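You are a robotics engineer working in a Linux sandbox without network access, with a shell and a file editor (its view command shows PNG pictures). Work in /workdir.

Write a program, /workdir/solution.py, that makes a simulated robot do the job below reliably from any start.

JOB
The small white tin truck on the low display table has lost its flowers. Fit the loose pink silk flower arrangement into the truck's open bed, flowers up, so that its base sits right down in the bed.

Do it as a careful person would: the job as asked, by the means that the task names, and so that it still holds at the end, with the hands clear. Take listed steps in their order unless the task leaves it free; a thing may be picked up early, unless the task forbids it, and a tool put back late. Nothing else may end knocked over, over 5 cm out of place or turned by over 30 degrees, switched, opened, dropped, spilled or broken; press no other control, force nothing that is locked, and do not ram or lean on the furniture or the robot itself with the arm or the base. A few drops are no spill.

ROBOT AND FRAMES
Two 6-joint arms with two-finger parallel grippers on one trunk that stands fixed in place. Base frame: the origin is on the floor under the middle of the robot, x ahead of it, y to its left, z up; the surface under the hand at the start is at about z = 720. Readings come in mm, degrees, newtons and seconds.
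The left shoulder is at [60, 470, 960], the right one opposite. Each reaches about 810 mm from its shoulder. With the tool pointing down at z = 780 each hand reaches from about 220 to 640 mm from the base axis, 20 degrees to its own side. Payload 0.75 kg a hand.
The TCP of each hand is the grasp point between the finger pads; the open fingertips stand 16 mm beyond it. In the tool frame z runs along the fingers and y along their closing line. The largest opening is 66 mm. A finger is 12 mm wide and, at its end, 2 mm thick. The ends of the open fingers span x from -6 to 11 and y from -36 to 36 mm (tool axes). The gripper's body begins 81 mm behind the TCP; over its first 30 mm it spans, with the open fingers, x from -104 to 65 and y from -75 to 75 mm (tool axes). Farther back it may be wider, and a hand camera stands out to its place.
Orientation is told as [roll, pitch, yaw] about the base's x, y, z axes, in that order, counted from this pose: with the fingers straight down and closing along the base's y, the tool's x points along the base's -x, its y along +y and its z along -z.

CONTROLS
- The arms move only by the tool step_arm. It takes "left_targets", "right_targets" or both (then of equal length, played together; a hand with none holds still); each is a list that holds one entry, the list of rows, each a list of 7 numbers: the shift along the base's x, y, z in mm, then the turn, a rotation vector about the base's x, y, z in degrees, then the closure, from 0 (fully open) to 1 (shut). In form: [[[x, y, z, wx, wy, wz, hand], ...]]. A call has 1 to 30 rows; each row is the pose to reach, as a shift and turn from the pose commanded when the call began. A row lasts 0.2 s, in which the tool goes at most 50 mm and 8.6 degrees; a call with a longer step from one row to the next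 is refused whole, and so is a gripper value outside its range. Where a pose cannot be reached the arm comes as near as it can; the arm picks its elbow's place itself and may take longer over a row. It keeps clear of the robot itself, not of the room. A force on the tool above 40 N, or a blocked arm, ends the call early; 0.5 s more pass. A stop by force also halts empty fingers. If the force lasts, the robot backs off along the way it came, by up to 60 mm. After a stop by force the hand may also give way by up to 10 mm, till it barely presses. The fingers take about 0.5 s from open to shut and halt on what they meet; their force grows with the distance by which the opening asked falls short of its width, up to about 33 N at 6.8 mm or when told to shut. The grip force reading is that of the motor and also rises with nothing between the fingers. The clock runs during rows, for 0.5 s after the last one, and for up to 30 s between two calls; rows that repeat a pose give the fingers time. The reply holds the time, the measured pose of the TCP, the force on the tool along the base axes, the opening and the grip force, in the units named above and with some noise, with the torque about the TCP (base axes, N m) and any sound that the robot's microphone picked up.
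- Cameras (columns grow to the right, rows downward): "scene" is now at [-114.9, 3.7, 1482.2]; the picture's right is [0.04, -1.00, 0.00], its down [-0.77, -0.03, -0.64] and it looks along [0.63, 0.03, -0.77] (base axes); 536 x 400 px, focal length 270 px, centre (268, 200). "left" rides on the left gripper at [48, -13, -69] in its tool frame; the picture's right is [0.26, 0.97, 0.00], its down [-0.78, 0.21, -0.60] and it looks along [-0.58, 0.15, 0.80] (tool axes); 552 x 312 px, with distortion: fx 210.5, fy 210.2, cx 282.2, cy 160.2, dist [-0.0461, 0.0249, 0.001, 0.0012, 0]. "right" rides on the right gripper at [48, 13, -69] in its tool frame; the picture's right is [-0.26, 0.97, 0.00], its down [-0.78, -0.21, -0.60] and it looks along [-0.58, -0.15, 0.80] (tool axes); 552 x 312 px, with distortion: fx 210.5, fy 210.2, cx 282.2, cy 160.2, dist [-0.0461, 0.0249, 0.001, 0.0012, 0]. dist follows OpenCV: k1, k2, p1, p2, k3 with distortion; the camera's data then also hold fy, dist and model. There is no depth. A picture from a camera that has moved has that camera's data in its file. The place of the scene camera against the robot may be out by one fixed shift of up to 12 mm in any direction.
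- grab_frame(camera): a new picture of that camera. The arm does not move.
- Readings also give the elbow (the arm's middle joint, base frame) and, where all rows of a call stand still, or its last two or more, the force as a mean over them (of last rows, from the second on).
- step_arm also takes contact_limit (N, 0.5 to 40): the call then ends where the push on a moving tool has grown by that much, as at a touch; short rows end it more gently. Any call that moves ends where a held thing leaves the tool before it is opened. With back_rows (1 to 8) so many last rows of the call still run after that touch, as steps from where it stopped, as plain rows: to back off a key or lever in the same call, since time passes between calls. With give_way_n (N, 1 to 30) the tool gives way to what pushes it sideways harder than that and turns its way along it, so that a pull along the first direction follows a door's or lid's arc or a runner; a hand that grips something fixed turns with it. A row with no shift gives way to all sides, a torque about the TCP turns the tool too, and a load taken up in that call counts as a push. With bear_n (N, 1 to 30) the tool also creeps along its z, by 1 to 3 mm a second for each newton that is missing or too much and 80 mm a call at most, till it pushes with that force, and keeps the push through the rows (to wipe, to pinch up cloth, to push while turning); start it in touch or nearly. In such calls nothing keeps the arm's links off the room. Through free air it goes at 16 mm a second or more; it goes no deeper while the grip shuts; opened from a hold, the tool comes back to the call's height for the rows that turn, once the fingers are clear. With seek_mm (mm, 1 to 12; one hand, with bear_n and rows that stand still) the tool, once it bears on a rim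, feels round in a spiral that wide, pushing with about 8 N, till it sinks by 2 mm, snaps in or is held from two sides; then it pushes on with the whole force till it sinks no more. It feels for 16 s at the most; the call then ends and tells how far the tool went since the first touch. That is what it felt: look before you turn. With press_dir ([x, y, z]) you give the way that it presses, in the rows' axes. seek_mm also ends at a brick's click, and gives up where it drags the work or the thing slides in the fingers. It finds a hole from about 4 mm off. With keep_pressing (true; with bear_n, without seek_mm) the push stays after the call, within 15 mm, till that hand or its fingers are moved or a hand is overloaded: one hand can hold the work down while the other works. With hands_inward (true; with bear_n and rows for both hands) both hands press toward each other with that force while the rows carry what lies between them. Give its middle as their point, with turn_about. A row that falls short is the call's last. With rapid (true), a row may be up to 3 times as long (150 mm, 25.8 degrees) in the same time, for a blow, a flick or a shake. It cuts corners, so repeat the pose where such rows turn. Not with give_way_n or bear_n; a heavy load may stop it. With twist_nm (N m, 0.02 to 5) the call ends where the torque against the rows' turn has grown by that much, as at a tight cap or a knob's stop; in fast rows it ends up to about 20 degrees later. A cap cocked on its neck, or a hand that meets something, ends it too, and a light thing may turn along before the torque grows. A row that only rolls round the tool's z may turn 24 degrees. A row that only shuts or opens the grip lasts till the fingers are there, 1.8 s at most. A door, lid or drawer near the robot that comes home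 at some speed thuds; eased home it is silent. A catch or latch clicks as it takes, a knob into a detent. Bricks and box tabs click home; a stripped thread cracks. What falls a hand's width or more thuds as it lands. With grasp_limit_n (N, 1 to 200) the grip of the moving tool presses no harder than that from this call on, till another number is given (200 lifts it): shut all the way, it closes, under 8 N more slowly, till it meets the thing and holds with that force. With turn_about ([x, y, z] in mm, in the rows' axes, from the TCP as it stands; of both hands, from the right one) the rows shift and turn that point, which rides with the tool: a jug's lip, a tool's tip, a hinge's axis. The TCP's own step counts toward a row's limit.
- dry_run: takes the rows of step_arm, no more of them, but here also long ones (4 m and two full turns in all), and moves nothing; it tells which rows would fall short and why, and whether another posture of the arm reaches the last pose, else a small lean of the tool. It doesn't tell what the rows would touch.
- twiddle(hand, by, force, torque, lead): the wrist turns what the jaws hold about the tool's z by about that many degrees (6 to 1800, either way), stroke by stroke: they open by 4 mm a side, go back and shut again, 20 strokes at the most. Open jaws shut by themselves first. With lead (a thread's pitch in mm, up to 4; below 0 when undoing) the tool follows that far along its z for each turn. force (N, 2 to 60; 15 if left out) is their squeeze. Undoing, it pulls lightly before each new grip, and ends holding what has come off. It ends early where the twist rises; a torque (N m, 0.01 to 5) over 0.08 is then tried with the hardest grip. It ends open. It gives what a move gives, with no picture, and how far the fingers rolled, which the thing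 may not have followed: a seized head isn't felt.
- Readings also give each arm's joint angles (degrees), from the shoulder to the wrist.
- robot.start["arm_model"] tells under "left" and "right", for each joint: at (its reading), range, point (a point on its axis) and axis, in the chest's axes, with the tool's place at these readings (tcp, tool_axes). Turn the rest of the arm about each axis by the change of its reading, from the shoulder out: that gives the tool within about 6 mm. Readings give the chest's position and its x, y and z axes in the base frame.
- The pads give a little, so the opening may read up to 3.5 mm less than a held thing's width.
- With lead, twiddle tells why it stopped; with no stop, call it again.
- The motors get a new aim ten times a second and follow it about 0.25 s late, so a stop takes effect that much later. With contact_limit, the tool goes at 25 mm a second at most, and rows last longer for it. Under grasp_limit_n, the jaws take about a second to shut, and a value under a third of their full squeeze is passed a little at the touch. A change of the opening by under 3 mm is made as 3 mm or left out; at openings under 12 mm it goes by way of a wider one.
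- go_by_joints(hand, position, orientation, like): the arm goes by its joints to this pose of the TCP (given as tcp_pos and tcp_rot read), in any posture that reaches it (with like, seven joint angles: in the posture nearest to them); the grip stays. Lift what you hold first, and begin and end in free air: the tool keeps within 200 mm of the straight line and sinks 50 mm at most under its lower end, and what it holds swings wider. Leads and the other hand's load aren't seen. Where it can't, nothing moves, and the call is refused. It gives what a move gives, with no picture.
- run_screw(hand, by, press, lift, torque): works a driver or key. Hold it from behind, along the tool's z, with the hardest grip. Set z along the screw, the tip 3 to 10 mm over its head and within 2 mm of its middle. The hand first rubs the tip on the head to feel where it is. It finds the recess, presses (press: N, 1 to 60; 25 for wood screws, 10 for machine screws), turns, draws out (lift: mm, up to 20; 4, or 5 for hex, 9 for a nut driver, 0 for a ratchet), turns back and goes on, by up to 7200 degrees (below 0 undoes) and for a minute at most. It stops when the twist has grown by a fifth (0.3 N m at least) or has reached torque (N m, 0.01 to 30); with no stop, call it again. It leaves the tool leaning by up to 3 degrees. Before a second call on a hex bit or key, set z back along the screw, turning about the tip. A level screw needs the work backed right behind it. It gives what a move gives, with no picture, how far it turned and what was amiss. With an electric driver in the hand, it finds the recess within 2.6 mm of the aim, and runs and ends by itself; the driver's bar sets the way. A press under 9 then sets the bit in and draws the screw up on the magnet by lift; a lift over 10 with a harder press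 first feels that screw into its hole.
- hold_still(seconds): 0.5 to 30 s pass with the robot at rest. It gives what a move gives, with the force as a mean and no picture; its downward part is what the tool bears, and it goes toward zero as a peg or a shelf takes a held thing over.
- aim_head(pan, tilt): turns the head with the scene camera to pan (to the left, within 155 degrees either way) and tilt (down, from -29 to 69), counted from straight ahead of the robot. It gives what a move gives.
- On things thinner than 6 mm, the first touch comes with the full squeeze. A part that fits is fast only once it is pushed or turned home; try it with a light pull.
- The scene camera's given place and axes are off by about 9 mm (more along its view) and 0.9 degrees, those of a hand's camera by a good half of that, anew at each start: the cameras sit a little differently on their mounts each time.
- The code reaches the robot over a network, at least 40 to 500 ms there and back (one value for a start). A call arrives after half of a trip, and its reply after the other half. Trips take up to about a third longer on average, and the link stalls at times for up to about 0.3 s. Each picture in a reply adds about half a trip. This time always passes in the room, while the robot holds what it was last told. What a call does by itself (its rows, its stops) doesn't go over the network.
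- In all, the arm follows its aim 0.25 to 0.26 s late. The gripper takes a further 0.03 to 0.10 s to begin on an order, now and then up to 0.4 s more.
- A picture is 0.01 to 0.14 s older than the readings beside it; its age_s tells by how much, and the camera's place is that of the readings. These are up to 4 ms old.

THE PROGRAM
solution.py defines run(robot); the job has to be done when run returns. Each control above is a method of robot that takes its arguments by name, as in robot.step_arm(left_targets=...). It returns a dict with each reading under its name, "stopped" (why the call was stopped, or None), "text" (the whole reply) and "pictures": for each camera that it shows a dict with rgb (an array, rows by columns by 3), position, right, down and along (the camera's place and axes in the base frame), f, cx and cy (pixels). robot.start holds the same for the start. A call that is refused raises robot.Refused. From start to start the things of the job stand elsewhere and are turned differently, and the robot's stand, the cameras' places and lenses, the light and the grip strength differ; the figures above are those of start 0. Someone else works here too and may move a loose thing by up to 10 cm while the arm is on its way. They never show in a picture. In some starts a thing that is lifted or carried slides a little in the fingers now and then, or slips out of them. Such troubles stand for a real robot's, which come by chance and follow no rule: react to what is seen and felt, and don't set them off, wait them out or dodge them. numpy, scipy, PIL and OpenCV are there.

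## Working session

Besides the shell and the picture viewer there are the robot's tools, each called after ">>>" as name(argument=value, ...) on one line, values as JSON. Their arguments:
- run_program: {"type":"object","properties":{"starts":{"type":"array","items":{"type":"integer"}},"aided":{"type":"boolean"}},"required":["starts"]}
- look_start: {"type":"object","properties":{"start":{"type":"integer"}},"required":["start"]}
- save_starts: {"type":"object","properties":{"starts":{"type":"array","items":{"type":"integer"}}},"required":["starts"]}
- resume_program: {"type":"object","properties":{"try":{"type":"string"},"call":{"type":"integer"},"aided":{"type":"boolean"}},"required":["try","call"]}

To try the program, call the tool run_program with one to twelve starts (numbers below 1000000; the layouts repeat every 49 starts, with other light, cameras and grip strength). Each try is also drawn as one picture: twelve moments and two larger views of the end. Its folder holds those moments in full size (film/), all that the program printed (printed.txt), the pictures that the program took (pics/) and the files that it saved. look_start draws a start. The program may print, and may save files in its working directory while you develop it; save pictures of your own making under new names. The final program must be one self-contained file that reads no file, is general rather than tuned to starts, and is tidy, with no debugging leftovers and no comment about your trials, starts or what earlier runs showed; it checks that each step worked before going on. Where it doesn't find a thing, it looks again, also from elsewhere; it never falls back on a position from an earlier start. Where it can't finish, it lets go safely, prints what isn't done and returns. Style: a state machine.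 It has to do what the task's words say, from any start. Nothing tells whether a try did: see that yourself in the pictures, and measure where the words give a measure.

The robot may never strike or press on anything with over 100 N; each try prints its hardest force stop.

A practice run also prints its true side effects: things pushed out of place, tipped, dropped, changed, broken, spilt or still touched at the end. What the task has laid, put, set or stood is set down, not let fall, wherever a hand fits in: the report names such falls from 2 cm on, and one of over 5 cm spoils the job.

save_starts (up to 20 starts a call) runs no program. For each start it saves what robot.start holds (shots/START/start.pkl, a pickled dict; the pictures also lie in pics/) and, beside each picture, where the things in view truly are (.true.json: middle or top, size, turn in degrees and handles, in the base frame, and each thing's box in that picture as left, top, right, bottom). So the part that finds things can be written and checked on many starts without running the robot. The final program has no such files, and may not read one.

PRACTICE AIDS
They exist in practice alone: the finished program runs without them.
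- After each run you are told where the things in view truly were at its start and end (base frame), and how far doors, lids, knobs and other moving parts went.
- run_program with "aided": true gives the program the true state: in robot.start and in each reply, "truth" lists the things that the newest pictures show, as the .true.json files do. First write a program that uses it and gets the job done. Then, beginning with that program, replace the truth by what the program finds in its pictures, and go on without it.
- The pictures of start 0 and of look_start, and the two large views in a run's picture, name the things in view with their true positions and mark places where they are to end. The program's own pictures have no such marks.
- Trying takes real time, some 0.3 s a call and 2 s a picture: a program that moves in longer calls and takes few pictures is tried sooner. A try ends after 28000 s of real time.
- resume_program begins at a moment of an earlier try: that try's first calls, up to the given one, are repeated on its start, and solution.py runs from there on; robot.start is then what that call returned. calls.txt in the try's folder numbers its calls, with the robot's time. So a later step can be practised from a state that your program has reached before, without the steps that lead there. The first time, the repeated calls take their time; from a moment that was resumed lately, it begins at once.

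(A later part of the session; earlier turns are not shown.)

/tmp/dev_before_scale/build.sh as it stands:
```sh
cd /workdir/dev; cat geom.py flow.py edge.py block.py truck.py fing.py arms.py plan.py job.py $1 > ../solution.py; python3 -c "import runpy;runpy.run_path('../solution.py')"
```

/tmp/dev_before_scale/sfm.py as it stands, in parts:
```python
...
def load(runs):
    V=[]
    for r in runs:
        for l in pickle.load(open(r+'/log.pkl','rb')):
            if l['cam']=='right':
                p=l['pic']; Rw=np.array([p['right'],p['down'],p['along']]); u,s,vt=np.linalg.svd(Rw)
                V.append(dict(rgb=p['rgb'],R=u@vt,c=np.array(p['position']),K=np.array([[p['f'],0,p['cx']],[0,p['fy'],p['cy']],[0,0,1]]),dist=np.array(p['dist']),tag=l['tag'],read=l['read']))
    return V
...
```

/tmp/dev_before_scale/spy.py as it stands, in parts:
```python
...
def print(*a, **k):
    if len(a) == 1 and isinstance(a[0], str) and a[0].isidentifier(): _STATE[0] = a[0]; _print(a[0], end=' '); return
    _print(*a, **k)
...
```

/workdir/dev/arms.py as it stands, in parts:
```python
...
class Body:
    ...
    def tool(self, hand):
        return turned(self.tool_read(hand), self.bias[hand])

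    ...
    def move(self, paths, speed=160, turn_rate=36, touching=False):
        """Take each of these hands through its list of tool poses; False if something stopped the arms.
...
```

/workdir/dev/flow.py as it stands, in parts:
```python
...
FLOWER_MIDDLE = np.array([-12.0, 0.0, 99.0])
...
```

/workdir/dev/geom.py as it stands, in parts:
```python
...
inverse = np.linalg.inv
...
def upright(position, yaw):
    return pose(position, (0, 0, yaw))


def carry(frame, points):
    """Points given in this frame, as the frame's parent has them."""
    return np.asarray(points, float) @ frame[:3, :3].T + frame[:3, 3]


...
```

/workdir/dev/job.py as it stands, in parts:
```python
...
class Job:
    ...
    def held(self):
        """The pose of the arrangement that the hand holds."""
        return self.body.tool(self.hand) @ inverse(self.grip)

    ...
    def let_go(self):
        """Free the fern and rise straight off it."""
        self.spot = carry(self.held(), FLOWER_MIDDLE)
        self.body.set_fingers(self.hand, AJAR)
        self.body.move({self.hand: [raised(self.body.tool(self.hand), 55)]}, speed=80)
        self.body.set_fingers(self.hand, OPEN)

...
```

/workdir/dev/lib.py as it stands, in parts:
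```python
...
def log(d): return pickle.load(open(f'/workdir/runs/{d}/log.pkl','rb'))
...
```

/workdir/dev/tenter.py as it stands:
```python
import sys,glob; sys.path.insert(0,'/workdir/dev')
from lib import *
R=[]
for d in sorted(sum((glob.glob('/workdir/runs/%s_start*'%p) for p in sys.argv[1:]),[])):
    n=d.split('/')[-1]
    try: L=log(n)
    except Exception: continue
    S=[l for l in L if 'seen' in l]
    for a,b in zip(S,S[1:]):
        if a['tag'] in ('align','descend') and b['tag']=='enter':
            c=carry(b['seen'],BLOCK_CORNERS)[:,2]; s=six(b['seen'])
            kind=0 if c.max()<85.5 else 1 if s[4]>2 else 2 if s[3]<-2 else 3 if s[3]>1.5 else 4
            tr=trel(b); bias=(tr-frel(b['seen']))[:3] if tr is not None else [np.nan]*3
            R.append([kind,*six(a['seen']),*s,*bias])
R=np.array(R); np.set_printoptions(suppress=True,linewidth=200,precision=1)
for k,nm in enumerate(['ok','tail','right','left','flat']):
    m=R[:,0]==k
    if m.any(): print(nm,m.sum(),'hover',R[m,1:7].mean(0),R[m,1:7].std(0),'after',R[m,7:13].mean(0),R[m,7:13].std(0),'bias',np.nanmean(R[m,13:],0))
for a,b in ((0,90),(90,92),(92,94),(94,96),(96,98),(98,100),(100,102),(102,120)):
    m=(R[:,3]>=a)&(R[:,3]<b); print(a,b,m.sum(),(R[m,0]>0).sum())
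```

>>> run_program(starts=[145,160,163,168,170,171,172,173,174,175,176,178], aided=true)

```text
start 145: the program ran to its end; ended at 265 s after 96 calls; force stops 0; side effects: none; picture: runs/061_start145/film.png
truly, at the start (base frame, mm): small silk flower arrangement middle [287.0, 120.0, 793.0], turned 51.0 degrees; third top-shelf truck bed top [260.0, 401.0, 751.0], turned 45.0 degrees; small tin truck middle [322.0, 463.0, 804.0], turned 45.0 degrees; jar candle middle [286.0, 823.0, 1004.0], turned -47.0 degrees; candle lid middle [272.0, 823.0, 849.0], turned -79.0 degrees; boxwood sprig middle [653.0, 403.0, 740.0], turned 45.0 degrees; jar candle middle [272.0, 823.0, 794.0], turned -79.0 degrees
truly, at the end (base frame, mm): small silk flower arrangement middle [282.0, 438.0, 825.0], turned 44.0 degrees; third top-shelf truck bed top [281.0, 437.0, 751.0], turned 44.0 degrees; third top-shelf truck rear wheels middle [275.0, 431.0, 747.0], turned to 75.6 degrees (shut 0.0, open 360.0); small tin truck middle [345.0, 498.0, 804.0], turned 44.0 degrees; third top-shelf truck front wheels middle [409.0, 561.0, 747.0], turned to 103.3 degrees (shut 0.0, open 360.0)
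truly, parts that move: third top-shelf truck rear wheels turns from 0 (shut) to 360 (open) degrees: 0 at the start, 0 to 75.6 on the way, 75.6 at the end; third top-shelf truck front wheels turns from 0 (shut) to 360 (open) degrees: 0 at the start, 0 to 103.3 on the way, 103.3 at the end
enter4 tip_in4 lean4 wedge4 finish1

start 160: the program ran to its end; ended at 296 s after 113 calls; force stops 0; side effects: none; picture: runs/061_start160/film.png
truly, at the start (base frame, mm): small silk flower arrangement middle [281.0, -195.0, 793.0], turned -92.0 degrees; third top-shelf truck bed top [467.0, 50.0, 751.0], turned 0.0 degrees; third top-shelf truck rear wheels middle [458.0, 50.0, 747.0], turned to 0.0 degrees (shut 0.0, open 360.0); small tin truck middle [555.0, 50.0, 804.0], turned 0.0 degrees
truly, at the end (base frame, mm): small silk flower arrangement middle [473.0, 60.0, 825.0], turned -3.0 degrees; navy ceramic pumpkin middle [578.0, 468.0, 814.0], turned -93.0 degrees
truly, parts that move: third top-shelf truck rear wheels turns from 0 (shut) to 360 (open) degrees: 0 at the start, -0.2 to 13.3 on the way, 10.5 at the end; third top-shelf truck front wheels turns from 0 (shut) to 360 (open) degrees: 0 at the start, 0 to 17 on the way, 14.4 at the end
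survey4 sight_truck4 look7 choose7 approach4 grasp4 recover3 lift3 carry_over2 finish1

start 163: the program ran to its end; ended at 152 s after 71 calls; force stops 0; side effects: none; picture: runs/061_start163/film.png
truly, at the start (base frame, mm): small silk flower arrangement middle [315.0, -116.0, 793.0], turned 20.0 degrees; third top-shelf truck bed top [467.0, 100.0, 751.0], turned 0.0 degrees; third top-shelf truck rear wheels middle [458.0, 100.0, 747.0], turned to 0.0 degrees (shut 0.0, open 360.0); small tin truck middle [555.0, 100.0, 804.0], turned 0.0 degrees
truly, at the end (base frame, mm): small silk flower arrangement middle [473.0, 108.0, 825.0], turned -2.0 degrees; navy ceramic pumpkin middle [578.0, 518.0, 814.0], turned -93.0 degrees
truly, parts that move: third top-shelf truck rear wheels turns from 0 (shut) to 360 (open) degrees: 0 at the start, -8.7 to 11.9 on the way, 11.9 at the end; third top-shelf truck front wheels turns from 0 (shut) to 360 (open) degrees: 0 at the start, -8.7 to 15.3 on the way, 15.3 at the end
look3 choose3 align2 descend2 enter2 finish1

start 168: the program ran to its end; ended at 250 s after 111 calls; force stops 0; side effects: none; picture: runs/061_start168/film.png
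truly, at the start (base frame, mm): small silk flower arrangement middle [474.0, -145.0, 793.0], turned -20.0 degrees; third top-shelf truck bed top [467.0, 50.0, 751.0], turned 0.0 degrees; third top-shelf truck rear wheels middle [458.0, 50.0, 747.0], turned to 0.0 degrees (shut 0.0, open 360.0); small tin truck middle [555.0, 50.0, 804.0], turned 0.0 degrees
truly, at the end (base frame, mm): small silk flower arrangement middle [474.0, 57.0, 825.0], turned -2.0 degrees; navy ceramic pumpkin middle [578.0, 468.0, 814.0], turned -93.0 degrees
truly, parts that move: third top-shelf truck rear wheels turns from 0 (shut) to 360 (open) degrees: 0 at the start, -3.7 to 3.9 on the way, 3 at the end; third top-shelf truck front wheels turns from 0 (shut) to 360 (open) degrees: 0 at the start, -0.6 to 14.9 on the way, 14.9 at the end
survey3 sight_truck3 look7 choose7 approach4 grasp4 lift3 recover2 carry_over2 finish1

start 170: the program ran to its end; ended at 196 s after 86 calls; force stops 0; side effects: none; picture: runs/061_start170/film.png
truly, at the start (base frame, mm): small silk flower arrangement middle [354.0, -78.0, 793.0], turned 24.0 degrees; third top-shelf truck bed top [467.0, 100.0, 751.0], turned 0.0 degrees; third top-shelf truck rear wheels middle [458.0, 100.0, 747.0], turned to 0.0 degrees (shut 0.0, open 360.0); small tin truck middle [555.0, 100.0, 804.0], turned 0.0 degrees; navy ceramic pumpkin middle [578.0, 518.0, 814.0], turned -93.0 degrees
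truly, at the end (base frame, mm): small silk flower arrangement middle [479.0, 115.0, 825.0], turned -5.0 degrees; third top-shelf truck bed top [477.0, 116.0, 751.0], turned -5.0 degrees; navy ceramic pumpkin middle [578.0, 518.0, 814.0], turned -93.0 degrees; third top-shelf truck rear wheels middle [468.0, 116.0, 747.0], turned to 27.0 degrees (shut 0.0, open 360.0)
truly, parts that move: third top-shelf truck rear wheels turns from 0 (shut) to 360 (open) degrees: 0 at the start, -0.1 to 29.5 on the way, 27 at the end; third top-shelf truck front wheels turns from 0 (shut) to 360 (open) degrees: 0 at the start, 0 to 29.5 on the way, 27.1 at the end
look3 choose3 approach3 grasp3 enter2 tip_in2 lean2 wedge2 finish1

start 171: the program ran to its end; ended at 206 s after 75 calls; force stops 0; side effects: none; picture: runs/061_start171/film.png
truly, at the start (base frame, mm): small silk flower arrangement middle [422.0, -181.0, 793.0], turned -66.0 degrees; third top-shelf truck bed top [517.0, 50.0, 751.0], turned 0.0 degrees; third top-shelf truck rear wheels middle [508.0, 50.0, 747.0], turned to 0.0 degrees (shut 0.0, open 360.0); small tin truck middle [605.0, 50.0, 804.0], turned 0.0 degrees
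truly, at the end (base frame, mm): small silk flower arrangement middle [526.0, 57.0, 825.0], turned -2.0 degrees
truly, parts that move: third top-shelf truck rear wheels turns from 0 (shut) to 360 (open) degrees: 0 at the start, -16.2 to 1.9 on the way, -1.8 at the end; third top-shelf truck front wheels turns from 0 (shut) to 360 (open) degrees: 0 at the start, -3.7 to 21.2 on the way, 21.2 at the end
look3 choose3 enter3 tip_in3 lean2 wedge2 finish1

start 172: the program ran to its end; ended at 188 s after 74 calls; force stops 0; side effects: none; picture: runs/061_start172/film.png
truly, at the start (base frame, mm): small silk flower arrangement middle [363.0, -194.0, 793.0], turned -31.0 degrees; third top-shelf truck bed top [417.0, 50.0, 751.0], turned 0.0 degrees; third top-shelf truck rear wheels middle [408.0, 50.0, 747.0], turned to 0.0 degrees (shut 0.0, open 360.0); small tin truck middle [505.0, 50.0, 804.0], turned 0.0 degrees; third top-shelf truck front wheels middle [595.0, 50.0, 747.0], turned to 0.0 degrees (shut 0.0, open 360.0); boxwood sprig middle [697.0, -227.0, 740.0], turned 0.0 degrees
truly, at the end (base frame, mm): small silk flower arrangement middle [432.0, 59.0, 825.0], turned -3.0 degrees; third top-shelf truck bed top [427.0, 59.0, 751.0], turned -3.0 degrees; navy ceramic pumpkin middle [528.0, 468.0, 814.0], turned -93.0 degrees; candle lid middle [734.0, 330.0, 1059.0], turned -92.0 degrees; jar candle middle [734.0, 330.0, 1004.0], turned -92.0 degrees
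truly, parts that move: third top-shelf truck rear wheels turns from 0 (shut) to 360 (open) degrees: 0 at the start, -0.6 to 23.1 on the way, 22.7 at the end; third top-shelf truck front wheels turns from 0 (shut) to 360 (open) degrees: 0 at the start, 0 to 27.8 on the way, 27.4 at the end
look3 choose3 inspect3 press2 finish1

start 173: the program ran to its end; ended at 210 s after 77 calls; force stops 0; side effects: none; picture: runs/061_start173/film.png
truly, at the start (base frame, mm): small silk flower arrangement middle [433.0, -260.0, 793.0], turned 163.0 degrees; third top-shelf truck bed top [467.0, 0.0, 751.0], turned 0.0 degrees; third top-shelf truck rear wheels middle [458.0, 0.0, 747.0], turned to 0.0 degrees (shut 0.0, open 360.0); small tin truck middle [555.0, 0.0, 804.0], turned 0.0 degrees; boxwood sprig middle [747.0, -277.0, 740.0], turned 0.0 degrees
truly, at the end (base frame, mm): small silk flower arrangement middle [476.0, 12.0, 825.0], turned -4.0 degrees; navy ceramic pumpkin middle [578.0, 418.0, 814.0], turned -93.0 degrees
truly, parts that move: third top-shelf truck rear wheels turns from 0 (shut) to 360 (open) degrees: 0 at the start, -5.6 to 12.2 on the way, 12.2 at the end; third top-shelf truck front wheels turns from 0 (shut) to 360 (open) degrees: 0 at the start, -0.3 to 29.4 on the way, 29.4 at the end
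look3 choose3 enter2 tip_in2 lean2 wedge2 finish1

start 174: the program ran to its end; ended at 160 s after 66 calls; force stops 0; side effects: none; picture: runs/061_start174/film.png
truly, at the start (base frame, mm): small silk flower arrangement middle [329.0, -121.0, 793.0], turned 15.0 degrees; third top-shelf truck bed top [467.0, 100.0, 751.0], turned 0.0 degrees; third top-shelf truck rear wheels middle [458.0, 100.0, 747.0], turned to 0.0 degrees (shut 0.0, open 360.0); small tin truck middle [555.0, 100.0, 804.0], turned 0.0 degrees; third top-shelf truck front wheels middle [645.0, 100.0, 747.0], turned to 0.0 degrees (shut 0.0, open 360.0)
truly, at the end (base frame, mm): small silk flower arrangement middle [464.0, 109.0, 825.0], turned -3.0 degrees; navy ceramic pumpkin middle [578.0, 518.0, 814.0], turned -93.0 degrees; third top-shelf truck rear wheels middle [454.0, 109.0, 747.0], turned to -8.5 degrees (shut 0.0, open 360.0)
truly, parts that move: third top-shelf truck rear wheels turns from 0 (shut) to 360 (open) degrees: 0 at the start, -8.5 to 19 on the way, -8.5 at the end; third top-shelf truck front wheels turns from 0 (shut) to 360 (open) degrees: 0 at the start, -4.1 to 23.5 on the way, -3.9 at the end
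look3 choose3 finish1

start 175: the program ran to its end; ended at 197 s after 67 calls; force stops 0; side effects: none; picture: runs/061_start175/film.png
truly, at the start (base frame, mm): small silk flower arrangement middle [300.0, -179.0, 793.0], turned -163.0 degrees; third top-shelf truck bed top [417.0, 50.0, 751.0], turned 0.0 degrees; small tin truck middle [505.0, 50.0, 804.0], turned 0.0 degrees; third top-shelf truck front wheels middle [595.0, 50.0, 747.0], turned to 0.0 degrees (shut 0.0, open 360.0); boxwood sprig middle [697.0, -227.0, 740.0], turned 0.0 degrees
truly, at the end (base frame, mm): small silk flower arrangement middle [415.0, 55.0, 825.0], turned -1.0 degrees; third top-shelf truck bed top [413.0, 55.0, 751.0], turned -1.0 degrees; navy ceramic pumpkin middle [528.0, 468.0, 814.0], turned -93.0 degrees; candle lid middle [734.0, 330.0, 1059.0], turned -92.0 degrees; jar candle middle [734.0, 330.0, 1004.0], turned -92.0 degrees; candle lid middle [742.0, 430.0, 1059.0], turned -88.0 degrees
truly, parts that move: third top-shelf truck front wheels turns from 0 (shut) to 360 (open) degrees: 0 at the start, -4.8 to 40.6 on the way, -4.8 at the end; third top-shelf truck rear wheels turns from 0 (shut) to 360 (open) degrees: 0 at the start, -8.4 to 37 on the way, -8.4 at the end
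look3 choose3 finish1

start 176: the program ran to its end; ended at 248 s after 98 calls; force stops 0; side effects: none; picture: runs/061_start176/film.png
truly, at the start (base frame, mm): small silk flower arrangement middle [337.0, -78.0, 793.0], turned 91.0 degrees; third top-shelf truck bed top [467.0, 100.0, 751.0], turned 0.0 degrees; third top-shelf truck rear wheels middle [458.0, 100.0, 747.0], turned to 0.0 degrees (shut 0.0, open 360.0); small tin truck middle [555.0, 100.0, 804.0], turned 0.0 degrees; boxwood sprig middle [747.0, -177.0, 740.0], turned 0.0 degrees
truly, at the end (base frame, mm): small silk flower arrangement middle [475.0, 101.0, 825.0], turned 0.0 degrees; navy ceramic pumpkin middle [578.0, 518.0, 814.0], turned -93.0 degrees
truly, parts that move: third top-shelf truck rear wheels turns from 0 (shut) to 360 (open) degrees: 0 at the start, -0.8 to 20 on the way, 15.8 at the end; third top-shelf truck front wheels turns from 0 (shut) to 360 (open) degrees: 0 at the start, 0 to 23 on the way, 18.9 at the end
survey2 sight_truck2 look4 choose4 approach3 grasp3 lift2 carry_over2 recover1 align2 descend2 enter2 finish1

start 178: the program ran to its end; ended at 219 s after 86 calls; force stops 0; side effects: none; picture: runs/061_start178/film.png
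truly, at the start (base frame, mm): small silk flower arrangement middle [391.0, -163.0, 793.0], turned 112.0 degrees; third top-shelf truck bed top [467.0, 50.0, 751.0], turned 0.0 degrees; third top-shelf truck rear wheels middle [458.0, 50.0, 747.0], turned to 0.0 degrees (shut 0.0, open 360.0); small tin truck middle [555.0, 50.0, 804.0], turned 0.0 degrees
truly, at the end (base frame, mm): small silk flower arrangement middle [476.0, 56.0, 825.0], turned -2.0 degrees; navy ceramic pumpkin middle [578.0, 468.0, 814.0], turned -93.0 degrees
truly, parts that move: third top-shelf truck rear wheels turns from 0 (shut) to 360 (open) degrees: 0 at the start, 0 to 16.9 on the way, 16.2 at the end; third top-shelf truck front wheels turns from 0 (shut) to 360 (open) degrees: 0 at the start, 0 to 19.6 on the way, 18.9 at the end
survey2 sight_truck2 look5 choose5 approach3 grasp3 lift2 recover1 finish1
```

```bash
cd /workdir; python3 dev/summ.py 061; cd dev; python3 tenter.py 061; cd ..; sed -n '/^align/,$p' runs/061_start145/trace.txt | grep -v '^ *$' | sed 's/#[0-9]*r T[0-9]* H[0-9.]* //' | cut -c1-170
```

```text
145 S3 T l a g8.4 st l a g8.4 ^ A2 d E t n W3(71/-2/-5) E t n W3(70/-2/-6) E t n W3(71/-2/-6) E t n W2(69/1/-1) LOW3(46/0/-1) I1(30/-1/-0) OK B (21, 36, -1)
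160 S T l a g8.3 st REC S T l l a g8.3 ^ ! REC S T l l a g8.3 ^ REC S T l l a g8.3 ^ A2 d E t n W2(66/-1/-2) LOW1(66/0/-1) I1(64/0/-1) P1(34/0/-0) I1(33/0/-0) OK B (4, 10, -3)
163 S T l a g8.4 st l l a g8.1 ^ A2 d E A2 d E t n W3(66/-1/-1) LOW4(32/-0/-0) I1(32/0/0) OK B (5, 8, -2)
168 S T l a g8.3 st l l a g8.3 ^ REC S T l l a g8.3 ^ ! REC S T l l a g8.5 ^ A2 d E t n W3(65/0/-0) LOW4(32/-1/-1) I1(29/-1/-1) OK B (4, 7, -2)
170 S T l a g8.7 st l l a g21.3 a g8.1 ^ A2 d E t n W3(72/-1/-6) E t n W2(64/0/-1) LOW2(48/0/-2) I1(48/-0/-1) P1(30/-1/-0) I1(30/-1/-0) OK B (10, 16, -5)
171 S T l a g8.4 st l l a g8.4 ^ A2 d E t n W3(71/-1/0) E t E t n W2(68/-1/0) LOW3(44/-0/-1) I1(34/0/-0) OK B (7, 7, -2)
172 S T l a g8.5 st l l a g8.3 ^ A3 d E t n2 W2(68/-0/-0) LOW2(59/0/-5) I1(57/0/-6) P1(34/0/-0) I1(35/1/-1) P1(36/0/0) I1(34/0/0) OK B (10, 9, -3)
173 S T l a g8.4 st l l a g8.1 ^ A3 d E t n3 W2(72/-1/-2) E t n2 W2(69/0/-1) LOW2(55/1/-2) I1(32/-1/-0) OK B (8, 12, -4)
174 S T l a g8.6 st l l a g8.6 ^ A2 d E t n W3(63/-1/-0) LOW2(54/0/-2) I1(54/0/-2) P1(31/-0/-0) I1(32/-0/-0) OK B (-4, 9, -3)
175 S T l a g8.6 st l l a g8.4 ^ A3 d E t n2 W3(69/-2/-7) LOW I1(68/-3/-8) P1(33/-0/0) I1(33/0/-0) OK B (-4, 5, -1)
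176 S T l a g8.3 st l l a g8.3 ^ ! REC S T l a g8.3 ^ A2 d E A3 d E t n W1(70/-1/0) LOW5(36/0/0) I1(35/1/-0) P1(32/-0/0) I1(34/1/-0) OK B (7, 1, 0)
178 S T l a g8.0 st l l a g8.4 ^ REC S T l l a g8.0 ^ A2 d E t n W2(68/-1/-0) LOW1(67/0/-1) I1(66/0/-1) P1(32/0/0) I1(33/0/0) OK B (7, 6, -2)
ok 12 hover [ 1.  -1.7 94.5  0.1 -0.1  0.1] [1.2 1.4 2.  0.3 0.3 0.2] after [-0.4 -2.  80.  -1.9  0.4  0.8] [0.9 0.8 1.1 0.4 0.2 0.2] bias [ 1.4  1.  -1.2]
tail 1 hover [ 1.9 -3.9 97.  -0.4 -0.1  0.4] [0. 0. 0. 0. 0. 0.] after [-2.8  1.2 84.6 -0.7  3.9  0. ] [0. 0. 0. 0. 0. 0.] bias [ 0.8  0.1 -1.2]
flat 1 hover [ 2.1 -5.2 99.7  0.1 -1.   0.2] [0. 0. 0. 0. 0. 0.] after [-1.6  1.7 89.1 -0.2 -0.6 -0.1] [0. 0. 0. 0. 0. 0.] bias [ 0.5  1.2 -1.1]
0 90 0 0
90 92 1 0
92 94 3 0
94 96 4 0
96 98 5 1
98 100 1 1
100 102 0 0
102 120 0 0
align@90 [-26.3 -5.6 126.2 -2.8 0.6 0.1] RL[128 125] true [-26 -5 125] B[260 401 45] g8.2 
    e[0 -0 -4] fz6 [0.1 0.9 96.1 1.0 0.3 0.1] RL[96 97] true [0 2 95] B[260 401 45] g8.2 
descend@97 e[1 0 4] fz3 [2.4 -3.2 97.8 -0.7 -0.3 0.1] RL[98 97] true [2 -3 97] B[261 402 45] g8.2 
enter@101 >-2,81,-1.5 e[-0 1 0] fz2 [0.8 -2.2 80.4 -2.7 0.3 0.5] RL[82 79] true [2 -2 80] B[261 401 45] g8.2 
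tip_in@107 >-6,73,-4.3 e[1 0 -1] fz3 [0.5 -2.3 73.2 -3.7 -1.0 -0.1] RL[75 71] true [1 -2 72] B[264 399 46] g8.2 
lean@112 >4,72,-4.5 e[-0 -2 1] fz-1 [-2.5 -3.0 73.6 -5.7 0.1 0.3] RL[77 70] true [-1 -2 72] B[261 399 46] g8.2 
wedge@117 >6,70,0.3 e[1 -2 0] fz-1 [-1.8 -2.1 71.2 -2.2 -2.6 0.2] RL[72 69] true [-1 -3 71] B[265 405 45] g8.2 
    >6,70,0.8 e[1 0 -1] fz-2 [-1.4 -1.5 70.8 -2.5 -3.3 -0.1] RL[72 69] true [-1 -1 71] B[267 406 45] g8.2 
    >4,65,0.3 e[1 -0 2] fz2 [-1.1 -2.0 71.3 -1.5 -5.4 0.3] RL[71 70] true [-0 -2 71] B[270 410 45] g8.2 
enter@133 >-2,81,-1.5 e[-0 -0 -1] fz-11 [-2.5 -2.6 80.3 -1.8 -0.7 0.1] RL[81 79] true [-1 -1 80] B[267 406 45] g8.2 
tip_in@140 >-6,73,-4.3 e[-2 0 -1] fz1 [-2.5 -2.8 72.3 -3.5 -0.0 1.1] RL[74 70] true [-1 -1 71] B[262 400 46] g8.2 
lean@146 >4,72,-4.5 e[-0 -1 1] fz2 [-1.9 -1.9 71.4 -4.6 0.2 1.1] RL[74 69] true [-2 -0 72] B[259 403 45] g8.2 
wedge@151 >6,70,0.3 e[1 -1 -2] fz-1 [-0.7 -1.4 71.5 -2.0 -2.5 -0.0] RL[72 70] true [-0 -0 71] B[262 408 45] g8.2 
    >6,70,0.8 e[1 -1 0] fz1 [-1.1 -1.7 72.3 -1.4 -2.9 -0.0] RL[73 71] true [-1 -0 71] B[262 409 45] g8.4 
    >4,65,0.3 e[1 -0 2] fz6 [-0.2 -1.3 70.4 -2.3 -5.6 -0.1] RL[71 68] true [0 -1 70] B[266 413 45] g8.5 
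enter@167 >-2,81,-1.5 e[-1 0 -4] fz-5 [-2.3 -1.2 77.5 -1.2 0.2 0.8] RL[78 77] true [-1 -1 77] B[261 408 45] g8.5 
tip_in@173 >-6,73,-4.3 e[-3 1 0] fz0 [-2.3 -2.9 72.5 -4.4 -0.2 0.7] RL[75 70] true [-0 -2 72] B[258 403 45] g8.4 
lean@179 >4,72,-4.5 e[1 -1 1] fz-4 [-1.5 -2.6 72.4 -5.2 -0.1 0.9] RL[76 69] true [-1 -2 73] B[257 407 45] g8.4 
wedge@184 >6,70,0.3 e[2 -1 -1] fz2 [-1.4 -1.8 72.2 -1.2 -2.3 0.5] RL[73 71] true [-1 -1 72] B[260 411 44] g8.5 
    >6,70,0.8 e[1 -1 0] fz2 [-1.0 -1.6 71.3 -1.9 -2.5 -0.3] RL[72 70] true [0 -1 71] B[260 411 44] g8.5 
    >4,65,0.3 e[1 0 1] fz9 [-0.5 -0.8 70.7 -1.6 -5.5 0.0] RL[71 69] true [-0 -0 71] B[264 415 44] g8.6 
enter@198 >-2,81,-1.5 e[-1 1 -4] fz-4 [-2.0 0.8 77.7 -0.5 -0.6 0.9] RL[78 77] true [-1 2 78] B[261 412 44] g8.6 
tip_in@204 >-9,73,-4.3 e[-2 0 1] fz-1 [-1.6 -3.1 73.9 -4.7 -0.5 0.3] RL[77 71] true [-1 -3 74] B[258 405 45] g8.6 
lean@209 >4,72,-4.5 e[-2 -0 0] fz-3 [-1.8 -2.3 73.2 -4.7 -0.5 1.3] RL[76 70] true [-1 -2 73] B[254 409 44] g8.6 
wedge@214 >6,70,0.3 e[3 -1 -2] fz2 [0.2 -0.5 70.8 -1.3 -4.0 0.2] RL[71 69] true [1 -0 72] B[260 415 44] g8.6 
    >6,70,0.8 e[2 -1 -2] fz-1 [-0.5 -0.6 69.1 1.0 -0.6 0.5] RL[68 70] true [1 0 69] B[255 413 43] g8.6 
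lower@223 >0,58,0.0 e[-2 -1 -2] fz7 [0.3 0.4 55.6 -0.2 -0.8 0.0] RL[56 55] true [-0 -0 56] B[250 411 43] g8.7 
    >0,45,0.0 e[-3 -1 4] fz18 [-0.2 0.1 48.2 -0.3 -0.6 0.1] RL[48 48] true [0 -1 49] B[249 411 43] g8.7 
    >0,37,0.0 e[-2 -3 8] fz35 [1.4 1.7 46.0 0.5 -1.4 -0.3] RL[45 46] true [0 -0 47] B[249 411 42] g8.6 
    g8.6> e[1 -2 12] fz-9 
inspect@248 H6.2 H14.4 H14.4 [0.0 1.4 29.6 -0.7 -0.2 -0.2] RL[30 29] true [-1 -1 32] B[281 437 44] g65.6 
finish@248 
```

```bash
cd /workdir/dev; cat > trel.py <<'E'
import sys,glob; sys.path.insert(0,'/workdir/dev')
from lib import *
R={}
for d in sorted(sum((glob.glob('/workdir/runs/%s_start*'%p) for p in sys.argv[1:]),[])):
    n=d.split('/')[-1]
    try: L=log(n); M=pickle.load(open(d+'/moves.pkl','rb'))
    except Exception: continue
    S=[l for l in L if 'seen' in l and 'B' in l['truth']]
    for a,b in zip(S,S[1:]):
        A,B=a['truth']['B'],b['truth']['B']
        sh=carry(inverse(upright([*A['top'][:2],0],A['yaw'])),[*B['top'][:2],0])[:2]
        R.setdefault((a['tag'],b['tag']),[]).append((*sh,a['read']['left_ft_force'][2],a['seen'][2,3],b['seen'][2,3],n))
for k,v in R.items():
    if k[1] in('inspect','press','lower'):
        X=np.array([r[:5] for r in v]); print(k,len(v),'dx',np.percentile(X[:,0],[0,10,50,90,100]).round(),'dy',np.percentile(X[:,1],[0,50,100]).round())
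        for r in v:
            if abs(r[0])>9: print('    ',np.round(r[:5]),r[5])
X=np.array([r[:5] for r in R['lower','inspect']])
for a,b in ((-99,10),(10,20),(20,28),(28,99)):
    m=(X[:,2]>=a)&(X[:,2]<b); print(a,b,m.sum(),np.abs(X[m,0]).mean().round(1),(X[m,3]-X[m,4]).mean().round(1))
E
python3 trel.py '04[1-8]' '05[789]' '06*'
```

```text
('wedge', 'lower') 77 dx [-5. -0.  3.  6.  9.] dy [-1.  0.  4.]
('lower', 'lower') 132 dx [-7. -3.  1.  5. 10.] dy [-4.  0.  3.]
     [10. -0.  3. 56. 51.] 044_start116
     [ 9. -2. -1. 39. 38.] 044_start123
('lower', 'inspect') 81 dx [-1. -0.  0.  1. 41.] dy [-2.  0.  4.]
     [41. -2. 35. 46. 30.] 061_start145
('inspect', 'press') 49 dx [-21.  -9.   0.   4.  13.] dy [-1. -0.  1.]
     [13. -0. -8. 51. 30.] 042_start20
     [-21.  -0.  -4.  71.  57.] 059_start152
     [-14.  -0.  -2.  66.  53.] 060_start169
     [-13.   0.  -8.  54.  31.] 061_start174
     [-21.   1.  -7.  67.  33.] 061_start175
('press', 'inspect') 48 dx [-2. -1.  0.  0.  0.] dy [-0.  0.  1.]
('press', 'press') 11 dx [-6. -4. -1.  4.  5.] dy [-0.  0.  1.]
('enter', 'inspect') 1 dx [0. 0. 0. 0. 0.] dy [0. 0. 0.]
('enter', 'lower') 4 dx [5. 6. 7. 8. 8.] dy [0. 0. 1.]
('wedge', 'inspect') 4 dx [-0. -0.  0.  1.  1.] dy [-0.  0.  0.]
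-99 10 76 0.5 6.9
10 20 4 0.5 1.5
20 28 0 nan nan
28 99 1 41.2 16.4/workdir/dev/trel.py:20: RuntimeWarning: Mean of empty slice.
  m=(X[:,2]>=a)&(X[:,2]<b); print(a,b,m.sum(),np.abs(X[m,0]).mean().round(1),(X[m,3]-X[m,4]).mean().round(1))
numpy/_core/_methods.py:144: RuntimeWarning: invalid value encountered in scalar divide
  ret = ret.dtype.type(ret / rcount)
```

```bash
cd /workdir/dev; python3 - <<'E'
s=open('job.py').read()
s=s.replace('''        """Free the fern and rise straight off it."""
        self.spot = carry(self.held(), FLOWER_MIDDLE)
''','''        """Ease off any push, so that the hand doesn't lurch; then free the fern and rise straight off it."""
        self.spot = carry(self.held(), FLOWER_MIDDLE)
        self.body.move({self.hand: [self.body.tool(self.hand)]})
''',1)
open('job.py','w').write(s)
E
sh build.sh spy.py; python3 mock.py 0 10 1 | tail -2
```

```text
{'survey': 12, 'sight_truck': 12, 'look': 30, 'choose': 30, 'approach': 42, 'grasp': 42, 'stage': 10, 'lift': 13, 'carry_over': 10, 'align': 12, 'descend': 11, 'enter': 17, 'tip_in': 14, 'lean': 14, 'wedge': 13, 'lower': 10, 'inspect': 19, 'press': 6, 'finish': 10, 'recover': 6}
```

>>> run_program(starts=[179,180,181,182,183,184,185,186,187,188,189,243], aided=true)

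```text
start 179: the program ran to its end; ended at 153 s after 63 calls; force stops 0; side effects: none; picture: runs/062_start179/film.png
truly, at the start (base frame, mm): small silk flower arrangement middle [435.0, -92.0, 793.0], turned 36.0 degrees; third top-shelf truck bed top [517.0, 100.0, 751.0], turned 0.0 degrees; small tin truck middle [605.0, 100.0, 804.0], turned 0.0 degrees; third top-shelf truck front wheels middle [695.0, 100.0, 747.0], turned to 0.0 degrees (shut 0.0, open 360.0)
truly, at the end (base frame, mm): small silk flower arrangement middle [525.0, 103.0, 825.0], turned -1.0 degrees; third top-shelf truck bed top [522.0, 103.0, 751.0], turned -1.0 degrees
truly, parts that move: third top-shelf truck front wheels turns from 0 (shut) to 360 (open) degrees: 0 at the start, 0 to 14.7 on the way, 13.6 at the end; third top-shelf truck rear wheels turns from 0 (shut) to 360 (open) degrees: 0 at the start, -2 to 11.8 on the way, 9.5 at the end
look3 choose3 finish1

start 180: the program ran to its end; ended at 296 s after 100 calls; force stops 0; side effects: none; picture: runs/062_start180/film.png
truly, at the start (base frame, mm): small silk flower arrangement middle [301.0, -156.0, 793.0], turned 154.0 degrees; third top-shelf truck bed top [467.0, 50.0, 751.0], turned 0.0 degrees; third top-shelf truck rear wheels middle [458.0, 50.0, 747.0], turned to 0.0 degrees (shut 0.0, open 360.0); small tin truck middle [555.0, 50.0, 804.0], turned 0.0 degrees; boxwood sprig middle [747.0, -227.0, 740.0], turned 0.0 degrees
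truly, at the end (base frame, mm): small silk flower arrangement middle [478.0, 54.0, 825.0], turned -1.0 degrees; navy ceramic pumpkin middle [578.0, 468.0, 814.0], turned -93.0 degrees
truly, parts that move: third top-shelf truck rear wheels turns from 0 (shut) to 360 (open) degrees: 0 at the start, -2.1 to 27 on the way, 23.6 at the end; third top-shelf truck front wheels turns from 0 (shut) to 360 (open) degrees: 0 at the start, -4.3 to 26.2 on the way, 23.1 at the end
survey2 sight_truck2 look5 choose5 approach3 grasp3 lift2 carry_over2 recover1 align2 descend2 enter3 finish1

start 181: the program ran to its end; ended at 193 s after 70 calls; force stops 0; side effects: none; picture: runs/062_start181/film.png
truly, at the start (base frame, mm): small silk flower arrangement middle [331.0, -235.0, 793.0], turned 71.0 degrees; third top-shelf truck bed top [467.0, 0.0, 751.0], turned 0.0 degrees; small tin truck middle [555.0, 0.0, 804.0], turned 0.0 degrees; boxwood sprig middle [747.0, -277.0, 740.0], turned 0.0 degrees
truly, at the end (base frame, mm): small silk flower arrangement middle [476.0, 3.0, 825.0], turned -1.0 degrees; third top-shelf truck bed top [473.0, 4.0, 751.0], turned -1.0 degrees; navy ceramic pumpkin middle [578.0, 418.0, 814.0], turned -93.0 degrees
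truly, parts that move: third top-shelf truck rear wheels turns from 0 (shut) to 360 (open) degrees: 0 at the start, -3.8 to 14.2 on the way, 13.3 at the end; third top-shelf truck front wheels turns from 0 (shut) to 360 (open) degrees: 0 at the start, -5.3 to 17 on the way, 17 at the end
look3 choose3 enter2 finish1

start 182: the program ran to its end; ended at 220 s after 73 calls; force stops 0; side effects: none; picture: runs/062_start182/film.png
truly, at the start (base frame, mm): small silk flower arrangement middle [358.0, -241.0, 793.0], turned 45.0 degrees; third top-shelf truck bed top [417.0, 0.0, 751.0], turned 0.0 degrees; third top-shelf truck rear wheels middle [408.0, 0.0, 747.0], turned to 0.0 degrees (shut 0.0, open 360.0); small tin truck middle [505.0, 0.0, 804.0], turned 0.0 degrees; boxwood sprig middle [697.0, -277.0, 740.0], turned 0.0 degrees
truly, at the end (base frame, mm): small silk flower arrangement middle [430.0, 2.0, 825.0], turned 0.0 degrees; third top-shelf truck bed top [427.0, 2.0, 751.0], turned 0.0 degrees; navy ceramic pumpkin middle [528.0, 418.0, 814.0], turned -93.0 degrees; candle lid middle [734.0, 280.0, 1059.0], turned -92.0 degrees; candle lid middle [742.0, 380.0, 1059.0], turned -88.0 degrees
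truly, parts that move: third top-shelf truck rear wheels turns from 0 (shut) to 360 (open) degrees: 0 at the start, -4.8 to 15.6 on the way, 15.6 at the end; third top-shelf truck front wheels turns from 0 (shut) to 360 (open) degrees: 0 at the start, -3.8 to 23.3 on the way, 23.3 at the end
look3 choose4 approach4 grasp3 enter2 finish1

start 183: the program ran to its end; ended at 162 s after 71 calls; force stops 0; side effects: none; picture: runs/062_start183/film.png
truly, at the start (base frame, mm): small silk flower arrangement middle [420.0, -207.0, 793.0], turned 97.0 degrees; third top-shelf truck bed top [467.0, 50.0, 751.0], turned 0.0 degrees; third top-shelf truck rear wheels middle [458.0, 50.0, 747.0], turned to 0.0 degrees (shut 0.0, open 360.0); small tin truck middle [555.0, 50.0, 804.0], turned 0.0 degrees
truly, at the end (base frame, mm): small silk flower arrangement middle [474.0, 54.0, 825.0], turned -1.0 degrees; navy ceramic pumpkin middle [578.0, 468.0, 814.0], turned -93.0 degrees
truly, parts that move: third top-shelf truck rear wheels turns from 0 (shut) to 360 (open) degrees: 0 at the start, -3 to 15.2 on the way, 14.6 at the end; third top-shelf truck front wheels turns from 0 (shut) to 360 (open) degrees: 0 at the start, 0 to 21.3 on the way, 20.8 at the end
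look3 choose3 finish1

start 184: the program ran to its end; ended at 202 s after 83 calls; force stops 0; side effects: none; picture: runs/062_start184/film.png
truly, at the start (base frame, mm): small silk flower arrangement middle [379.0, -178.0, 793.0], turned 158.0 degrees; third top-shelf truck bed top [467.0, 50.0, 751.0], turned 0.0 degrees; third top-shelf truck rear wheels middle [458.0, 50.0, 747.0], turned to 0.0 degrees (shut 0.0, open 360.0); small tin truck middle [555.0, 50.0, 804.0], turned 0.0 degrees
truly, at the end (base frame, mm): small silk flower arrangement middle [477.0, 57.0, 825.0], turned -2.0 degrees; navy ceramic pumpkin middle [578.0, 468.0, 814.0], turned -93.0 degrees
truly, parts that move: third top-shelf truck rear wheels turns from 0 (shut) to 360 (open) degrees: 0 at the start, 0 to 18.9 on the way, 14.2 at the end; third top-shelf truck front wheels turns from 0 (shut) to 360 (open) degrees: 0 at the start, 0 to 23.9 on the way, 19.5 at the end
look3 choose3 align3 descend2 enter3 finish1

start 185: the program ran to its end; ended at 168 s after 73 calls; force stops 0; side effects: none; picture: runs/062_start185/film.png
truly, at the start (base frame, mm): small silk flower arrangement middle [418.0, -205.0, 793.0], turned 26.0 degrees; third top-shelf truck bed top [467.0, 50.0, 751.0], turned 0.0 degrees; third top-shelf truck rear wheels middle [458.0, 50.0, 747.0], turned to 0.0 degrees (shut 0.0, open 360.0); small tin truck middle [555.0, 50.0, 804.0], turned 0.0 degrees
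truly, at the end (base frame, mm): small silk flower arrangement middle [463.0, 61.0, 825.0], turned -3.0 degrees; navy ceramic pumpkin middle [578.0, 468.0, 814.0], turned -93.0 degrees
truly, parts that move: third top-shelf truck rear wheels turns from 0 (shut) to 360 (open) degrees: 0 at the start, -10 to 15.4 on the way, -10 at the end; third top-shelf truck front wheels turns from 0 (shut) to 360 (open) degrees: 0 at the start, -5.2 to 20.2 on the way, -5.2 at the end
look3 choose3 finish1

start 186: the program ran to its end; ended at 178 s after 77 calls; force stops 0; side effects: none; picture: runs/062_start186/film.png
truly, at the start (base frame, mm): small silk flower arrangement middle [450.0, -178.0, 793.0], turned -78.0 degrees; third top-shelf truck bed top [467.0, 50.0, 751.0], turned 0.0 degrees; third top-shelf truck rear wheels middle [458.0, 50.0, 747.0], turned to 0.0 degrees (shut 0.0, open 360.0); small tin truck middle [555.0, 50.0, 804.0], turned 0.0 degrees; boxwood sprig middle [747.0, -227.0, 740.0], turned 0.0 degrees
truly, at the end (base frame, mm): small silk flower arrangement middle [478.0, 62.0, 825.0], turned -3.0 degrees; third top-shelf truck bed top [476.0, 62.0, 751.0], turned -3.0 degrees; navy ceramic pumpkin middle [578.0, 468.0, 814.0], turned -93.0 degrees
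truly, parts that move: third top-shelf truck rear wheels turns from 0 (shut) to 360 (open) degrees: 0 at the start, 0 to 18.3 on the way, 18.3 at the end; third top-shelf truck front wheels turns from 0 (shut) to 360 (open) degrees: 0 at the start, 0 to 23 on the way, 23 at the end
survey2 sight_truck2 look3 choose3 recover1 enter3 tip_in2 finish1

start 187: the program ran to its end; ended at 210 s after 75 calls; force stops 0; side effects: none; picture: runs/062_start187/film.png
truly, at the start (base frame, mm): small silk flower arrangement middle [386.0, -145.0, 793.0], turned 137.0 degrees; third top-shelf truck bed top [517.0, 50.0, 751.0], turned 0.0 degrees; third top-shelf truck rear wheels middle [508.0, 50.0, 747.0], turned to 0.0 degrees (shut 0.0, open 360.0); small tin truck middle [605.0, 50.0, 804.0], turned 0.0 degrees
truly, at the end (base frame, mm): small silk flower arrangement middle [528.0, 57.0, 825.0], turned -2.0 degrees; navy ceramic pumpkin middle [628.0, 468.0, 814.0], turned -93.0 degrees
truly, parts that move: third top-shelf truck rear wheels turns from 0 (shut) to 360 (open) degrees: 0 at the start, -0.4 to 20.1 on the way, 16.9 at the end; third top-shelf truck front wheels turns from 0 (shut) to 360 (open) degrees: 0 at the start, 0 to 22 on the way, 19.1 at the end
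look3 choose3 align2 descend2 enter2 finish1

start 188: the program ran to its end; ended at 203 s after 88 calls; force stops 0; side effects: none; picture: runs/062_start188/film.png
truly, at the start (base frame, mm): small silk flower arrangement middle [372.0, -212.0, 793.0], turned 157.0 degrees; third top-shelf truck bed top [467.0, 50.0, 751.0], turned 0.0 degrees; third top-shelf truck rear wheels middle [458.0, 50.0, 747.0], turned to 0.0 degrees (shut 0.0, open 360.0); small tin truck middle [555.0, 50.0, 804.0], turned 0.0 degrees; third top-shelf truck front wheels middle [645.0, 50.0, 747.0], turned to 0.0 degrees (shut 0.0, open 360.0); boxwood sprig middle [747.0, -227.0, 740.0], turned 0.0 degrees
truly, at the end (base frame, mm): small silk flower arrangement middle [475.0, 53.0, 825.0], turned -1.0 degrees; third top-shelf truck bed top [472.0, 53.0, 751.0], turned -1.0 degrees; navy ceramic pumpkin middle [578.0, 468.0, 814.0], turned -93.0 degrees
truly, parts that move: third top-shelf truck rear wheels turns from 0 (shut) to 360 (open) degrees: 0 at the start, -6.1 to 14.1 on the way, 13.2 at the end; third top-shelf truck front wheels turns from 0 (shut) to 360 (open) degrees: 0 at the start, -3.4 to 16.7 on the way, 15 at the end
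survey2 sight_truck2 look5 choose5 approach3 grasp3 lift2 recover1 finish1

start 189: the program ran to its end; ended at 273 s after 112 calls; force stops 0; side effects: none; picture: runs/062_start189/film.png
truly, at the start (base frame, mm): small silk flower arrangement middle [459.0, -148.0, 793.0], turned -145.0 degrees; third top-shelf truck bed top [467.0, 50.0, 751.0], turned 0.0 degrees; third top-shelf truck rear wheels middle [458.0, 50.0, 747.0], turned to 0.0 degrees (shut 0.0, open 360.0); small tin truck middle [555.0, 50.0, 804.0], turned 0.0 degrees
truly, at the end (base frame, mm): small silk flower arrangement middle [465.0, 58.0, 825.0], turned -2.0 degrees; navy ceramic pumpkin middle [578.0, 468.0, 814.0], turned -93.0 degrees
truly, parts that move: third top-shelf truck rear wheels turns from 0 (shut) to 360 (open) degrees: 0 at the start, -7.6 to 14.1 on the way, -7.6 at the end; third top-shelf truck front wheels turns from 0 (shut) to 360 (open) degrees: 0 at the start, -3.2 to 18.4 on the way, -3.2 at the end
survey3 sight_truck3 look6 choose7 approach5 grasp4 stage2 recover2 lift2 carry_over2 finish1

start 243: the program ran to its end; ended at 242 s after 93 calls; force stops 5, the hardest at 40 N; side effects: none; picture: runs/062_start243/film.png
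truly, at the start (base frame, mm): small silk flower arrangement middle [287.0, 120.0, 793.0], turned 51.0 degrees; third top-shelf truck bed top [260.0, 401.0, 751.0], turned 45.0 degrees; small tin truck middle [322.0, 463.0, 804.0], turned 45.0 degrees; boxwood sprig middle [653.0, 403.0, 740.0], turned 45.0 degrees; jar candle middle [286.0, 823.0, 1004.0], turned -47.0 degrees; candle lid middle [272.0, 823.0, 849.0], turned -79.0 degrees
truly, at the end (base frame, mm): small silk flower arrangement middle [261.0, 418.0, 825.0], turned 43.0 degrees; third top-shelf truck bed top [258.0, 415.0, 751.0], turned 43.0 degrees; small tin truck middle [322.0, 475.0, 804.0], turned 43.0 degrees; third top-shelf truck rear wheels middle [251.0, 409.0, 747.0], turned to 16.0 degrees (shut 0.0, open 360.0); third top-shelf truck front wheels middle [388.0, 536.0, 747.0], turned to 28.3 degrees (shut 0.0, open 360.0)
truly, parts that move: third top-shelf truck rear wheels turns from 0 (shut) to 360 (open) degrees: 0 at the start, -3.5 to 29 on the way, 16 at the end; third top-shelf truck front wheels turns from 0 (shut) to 360 (open) degrees: 0 at the start, 0 to 31.1 on the way, 28.3 at the end
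survey2 sight_truck2 look3 enter2 tip_in2 lean2 wedge2 finish1
```

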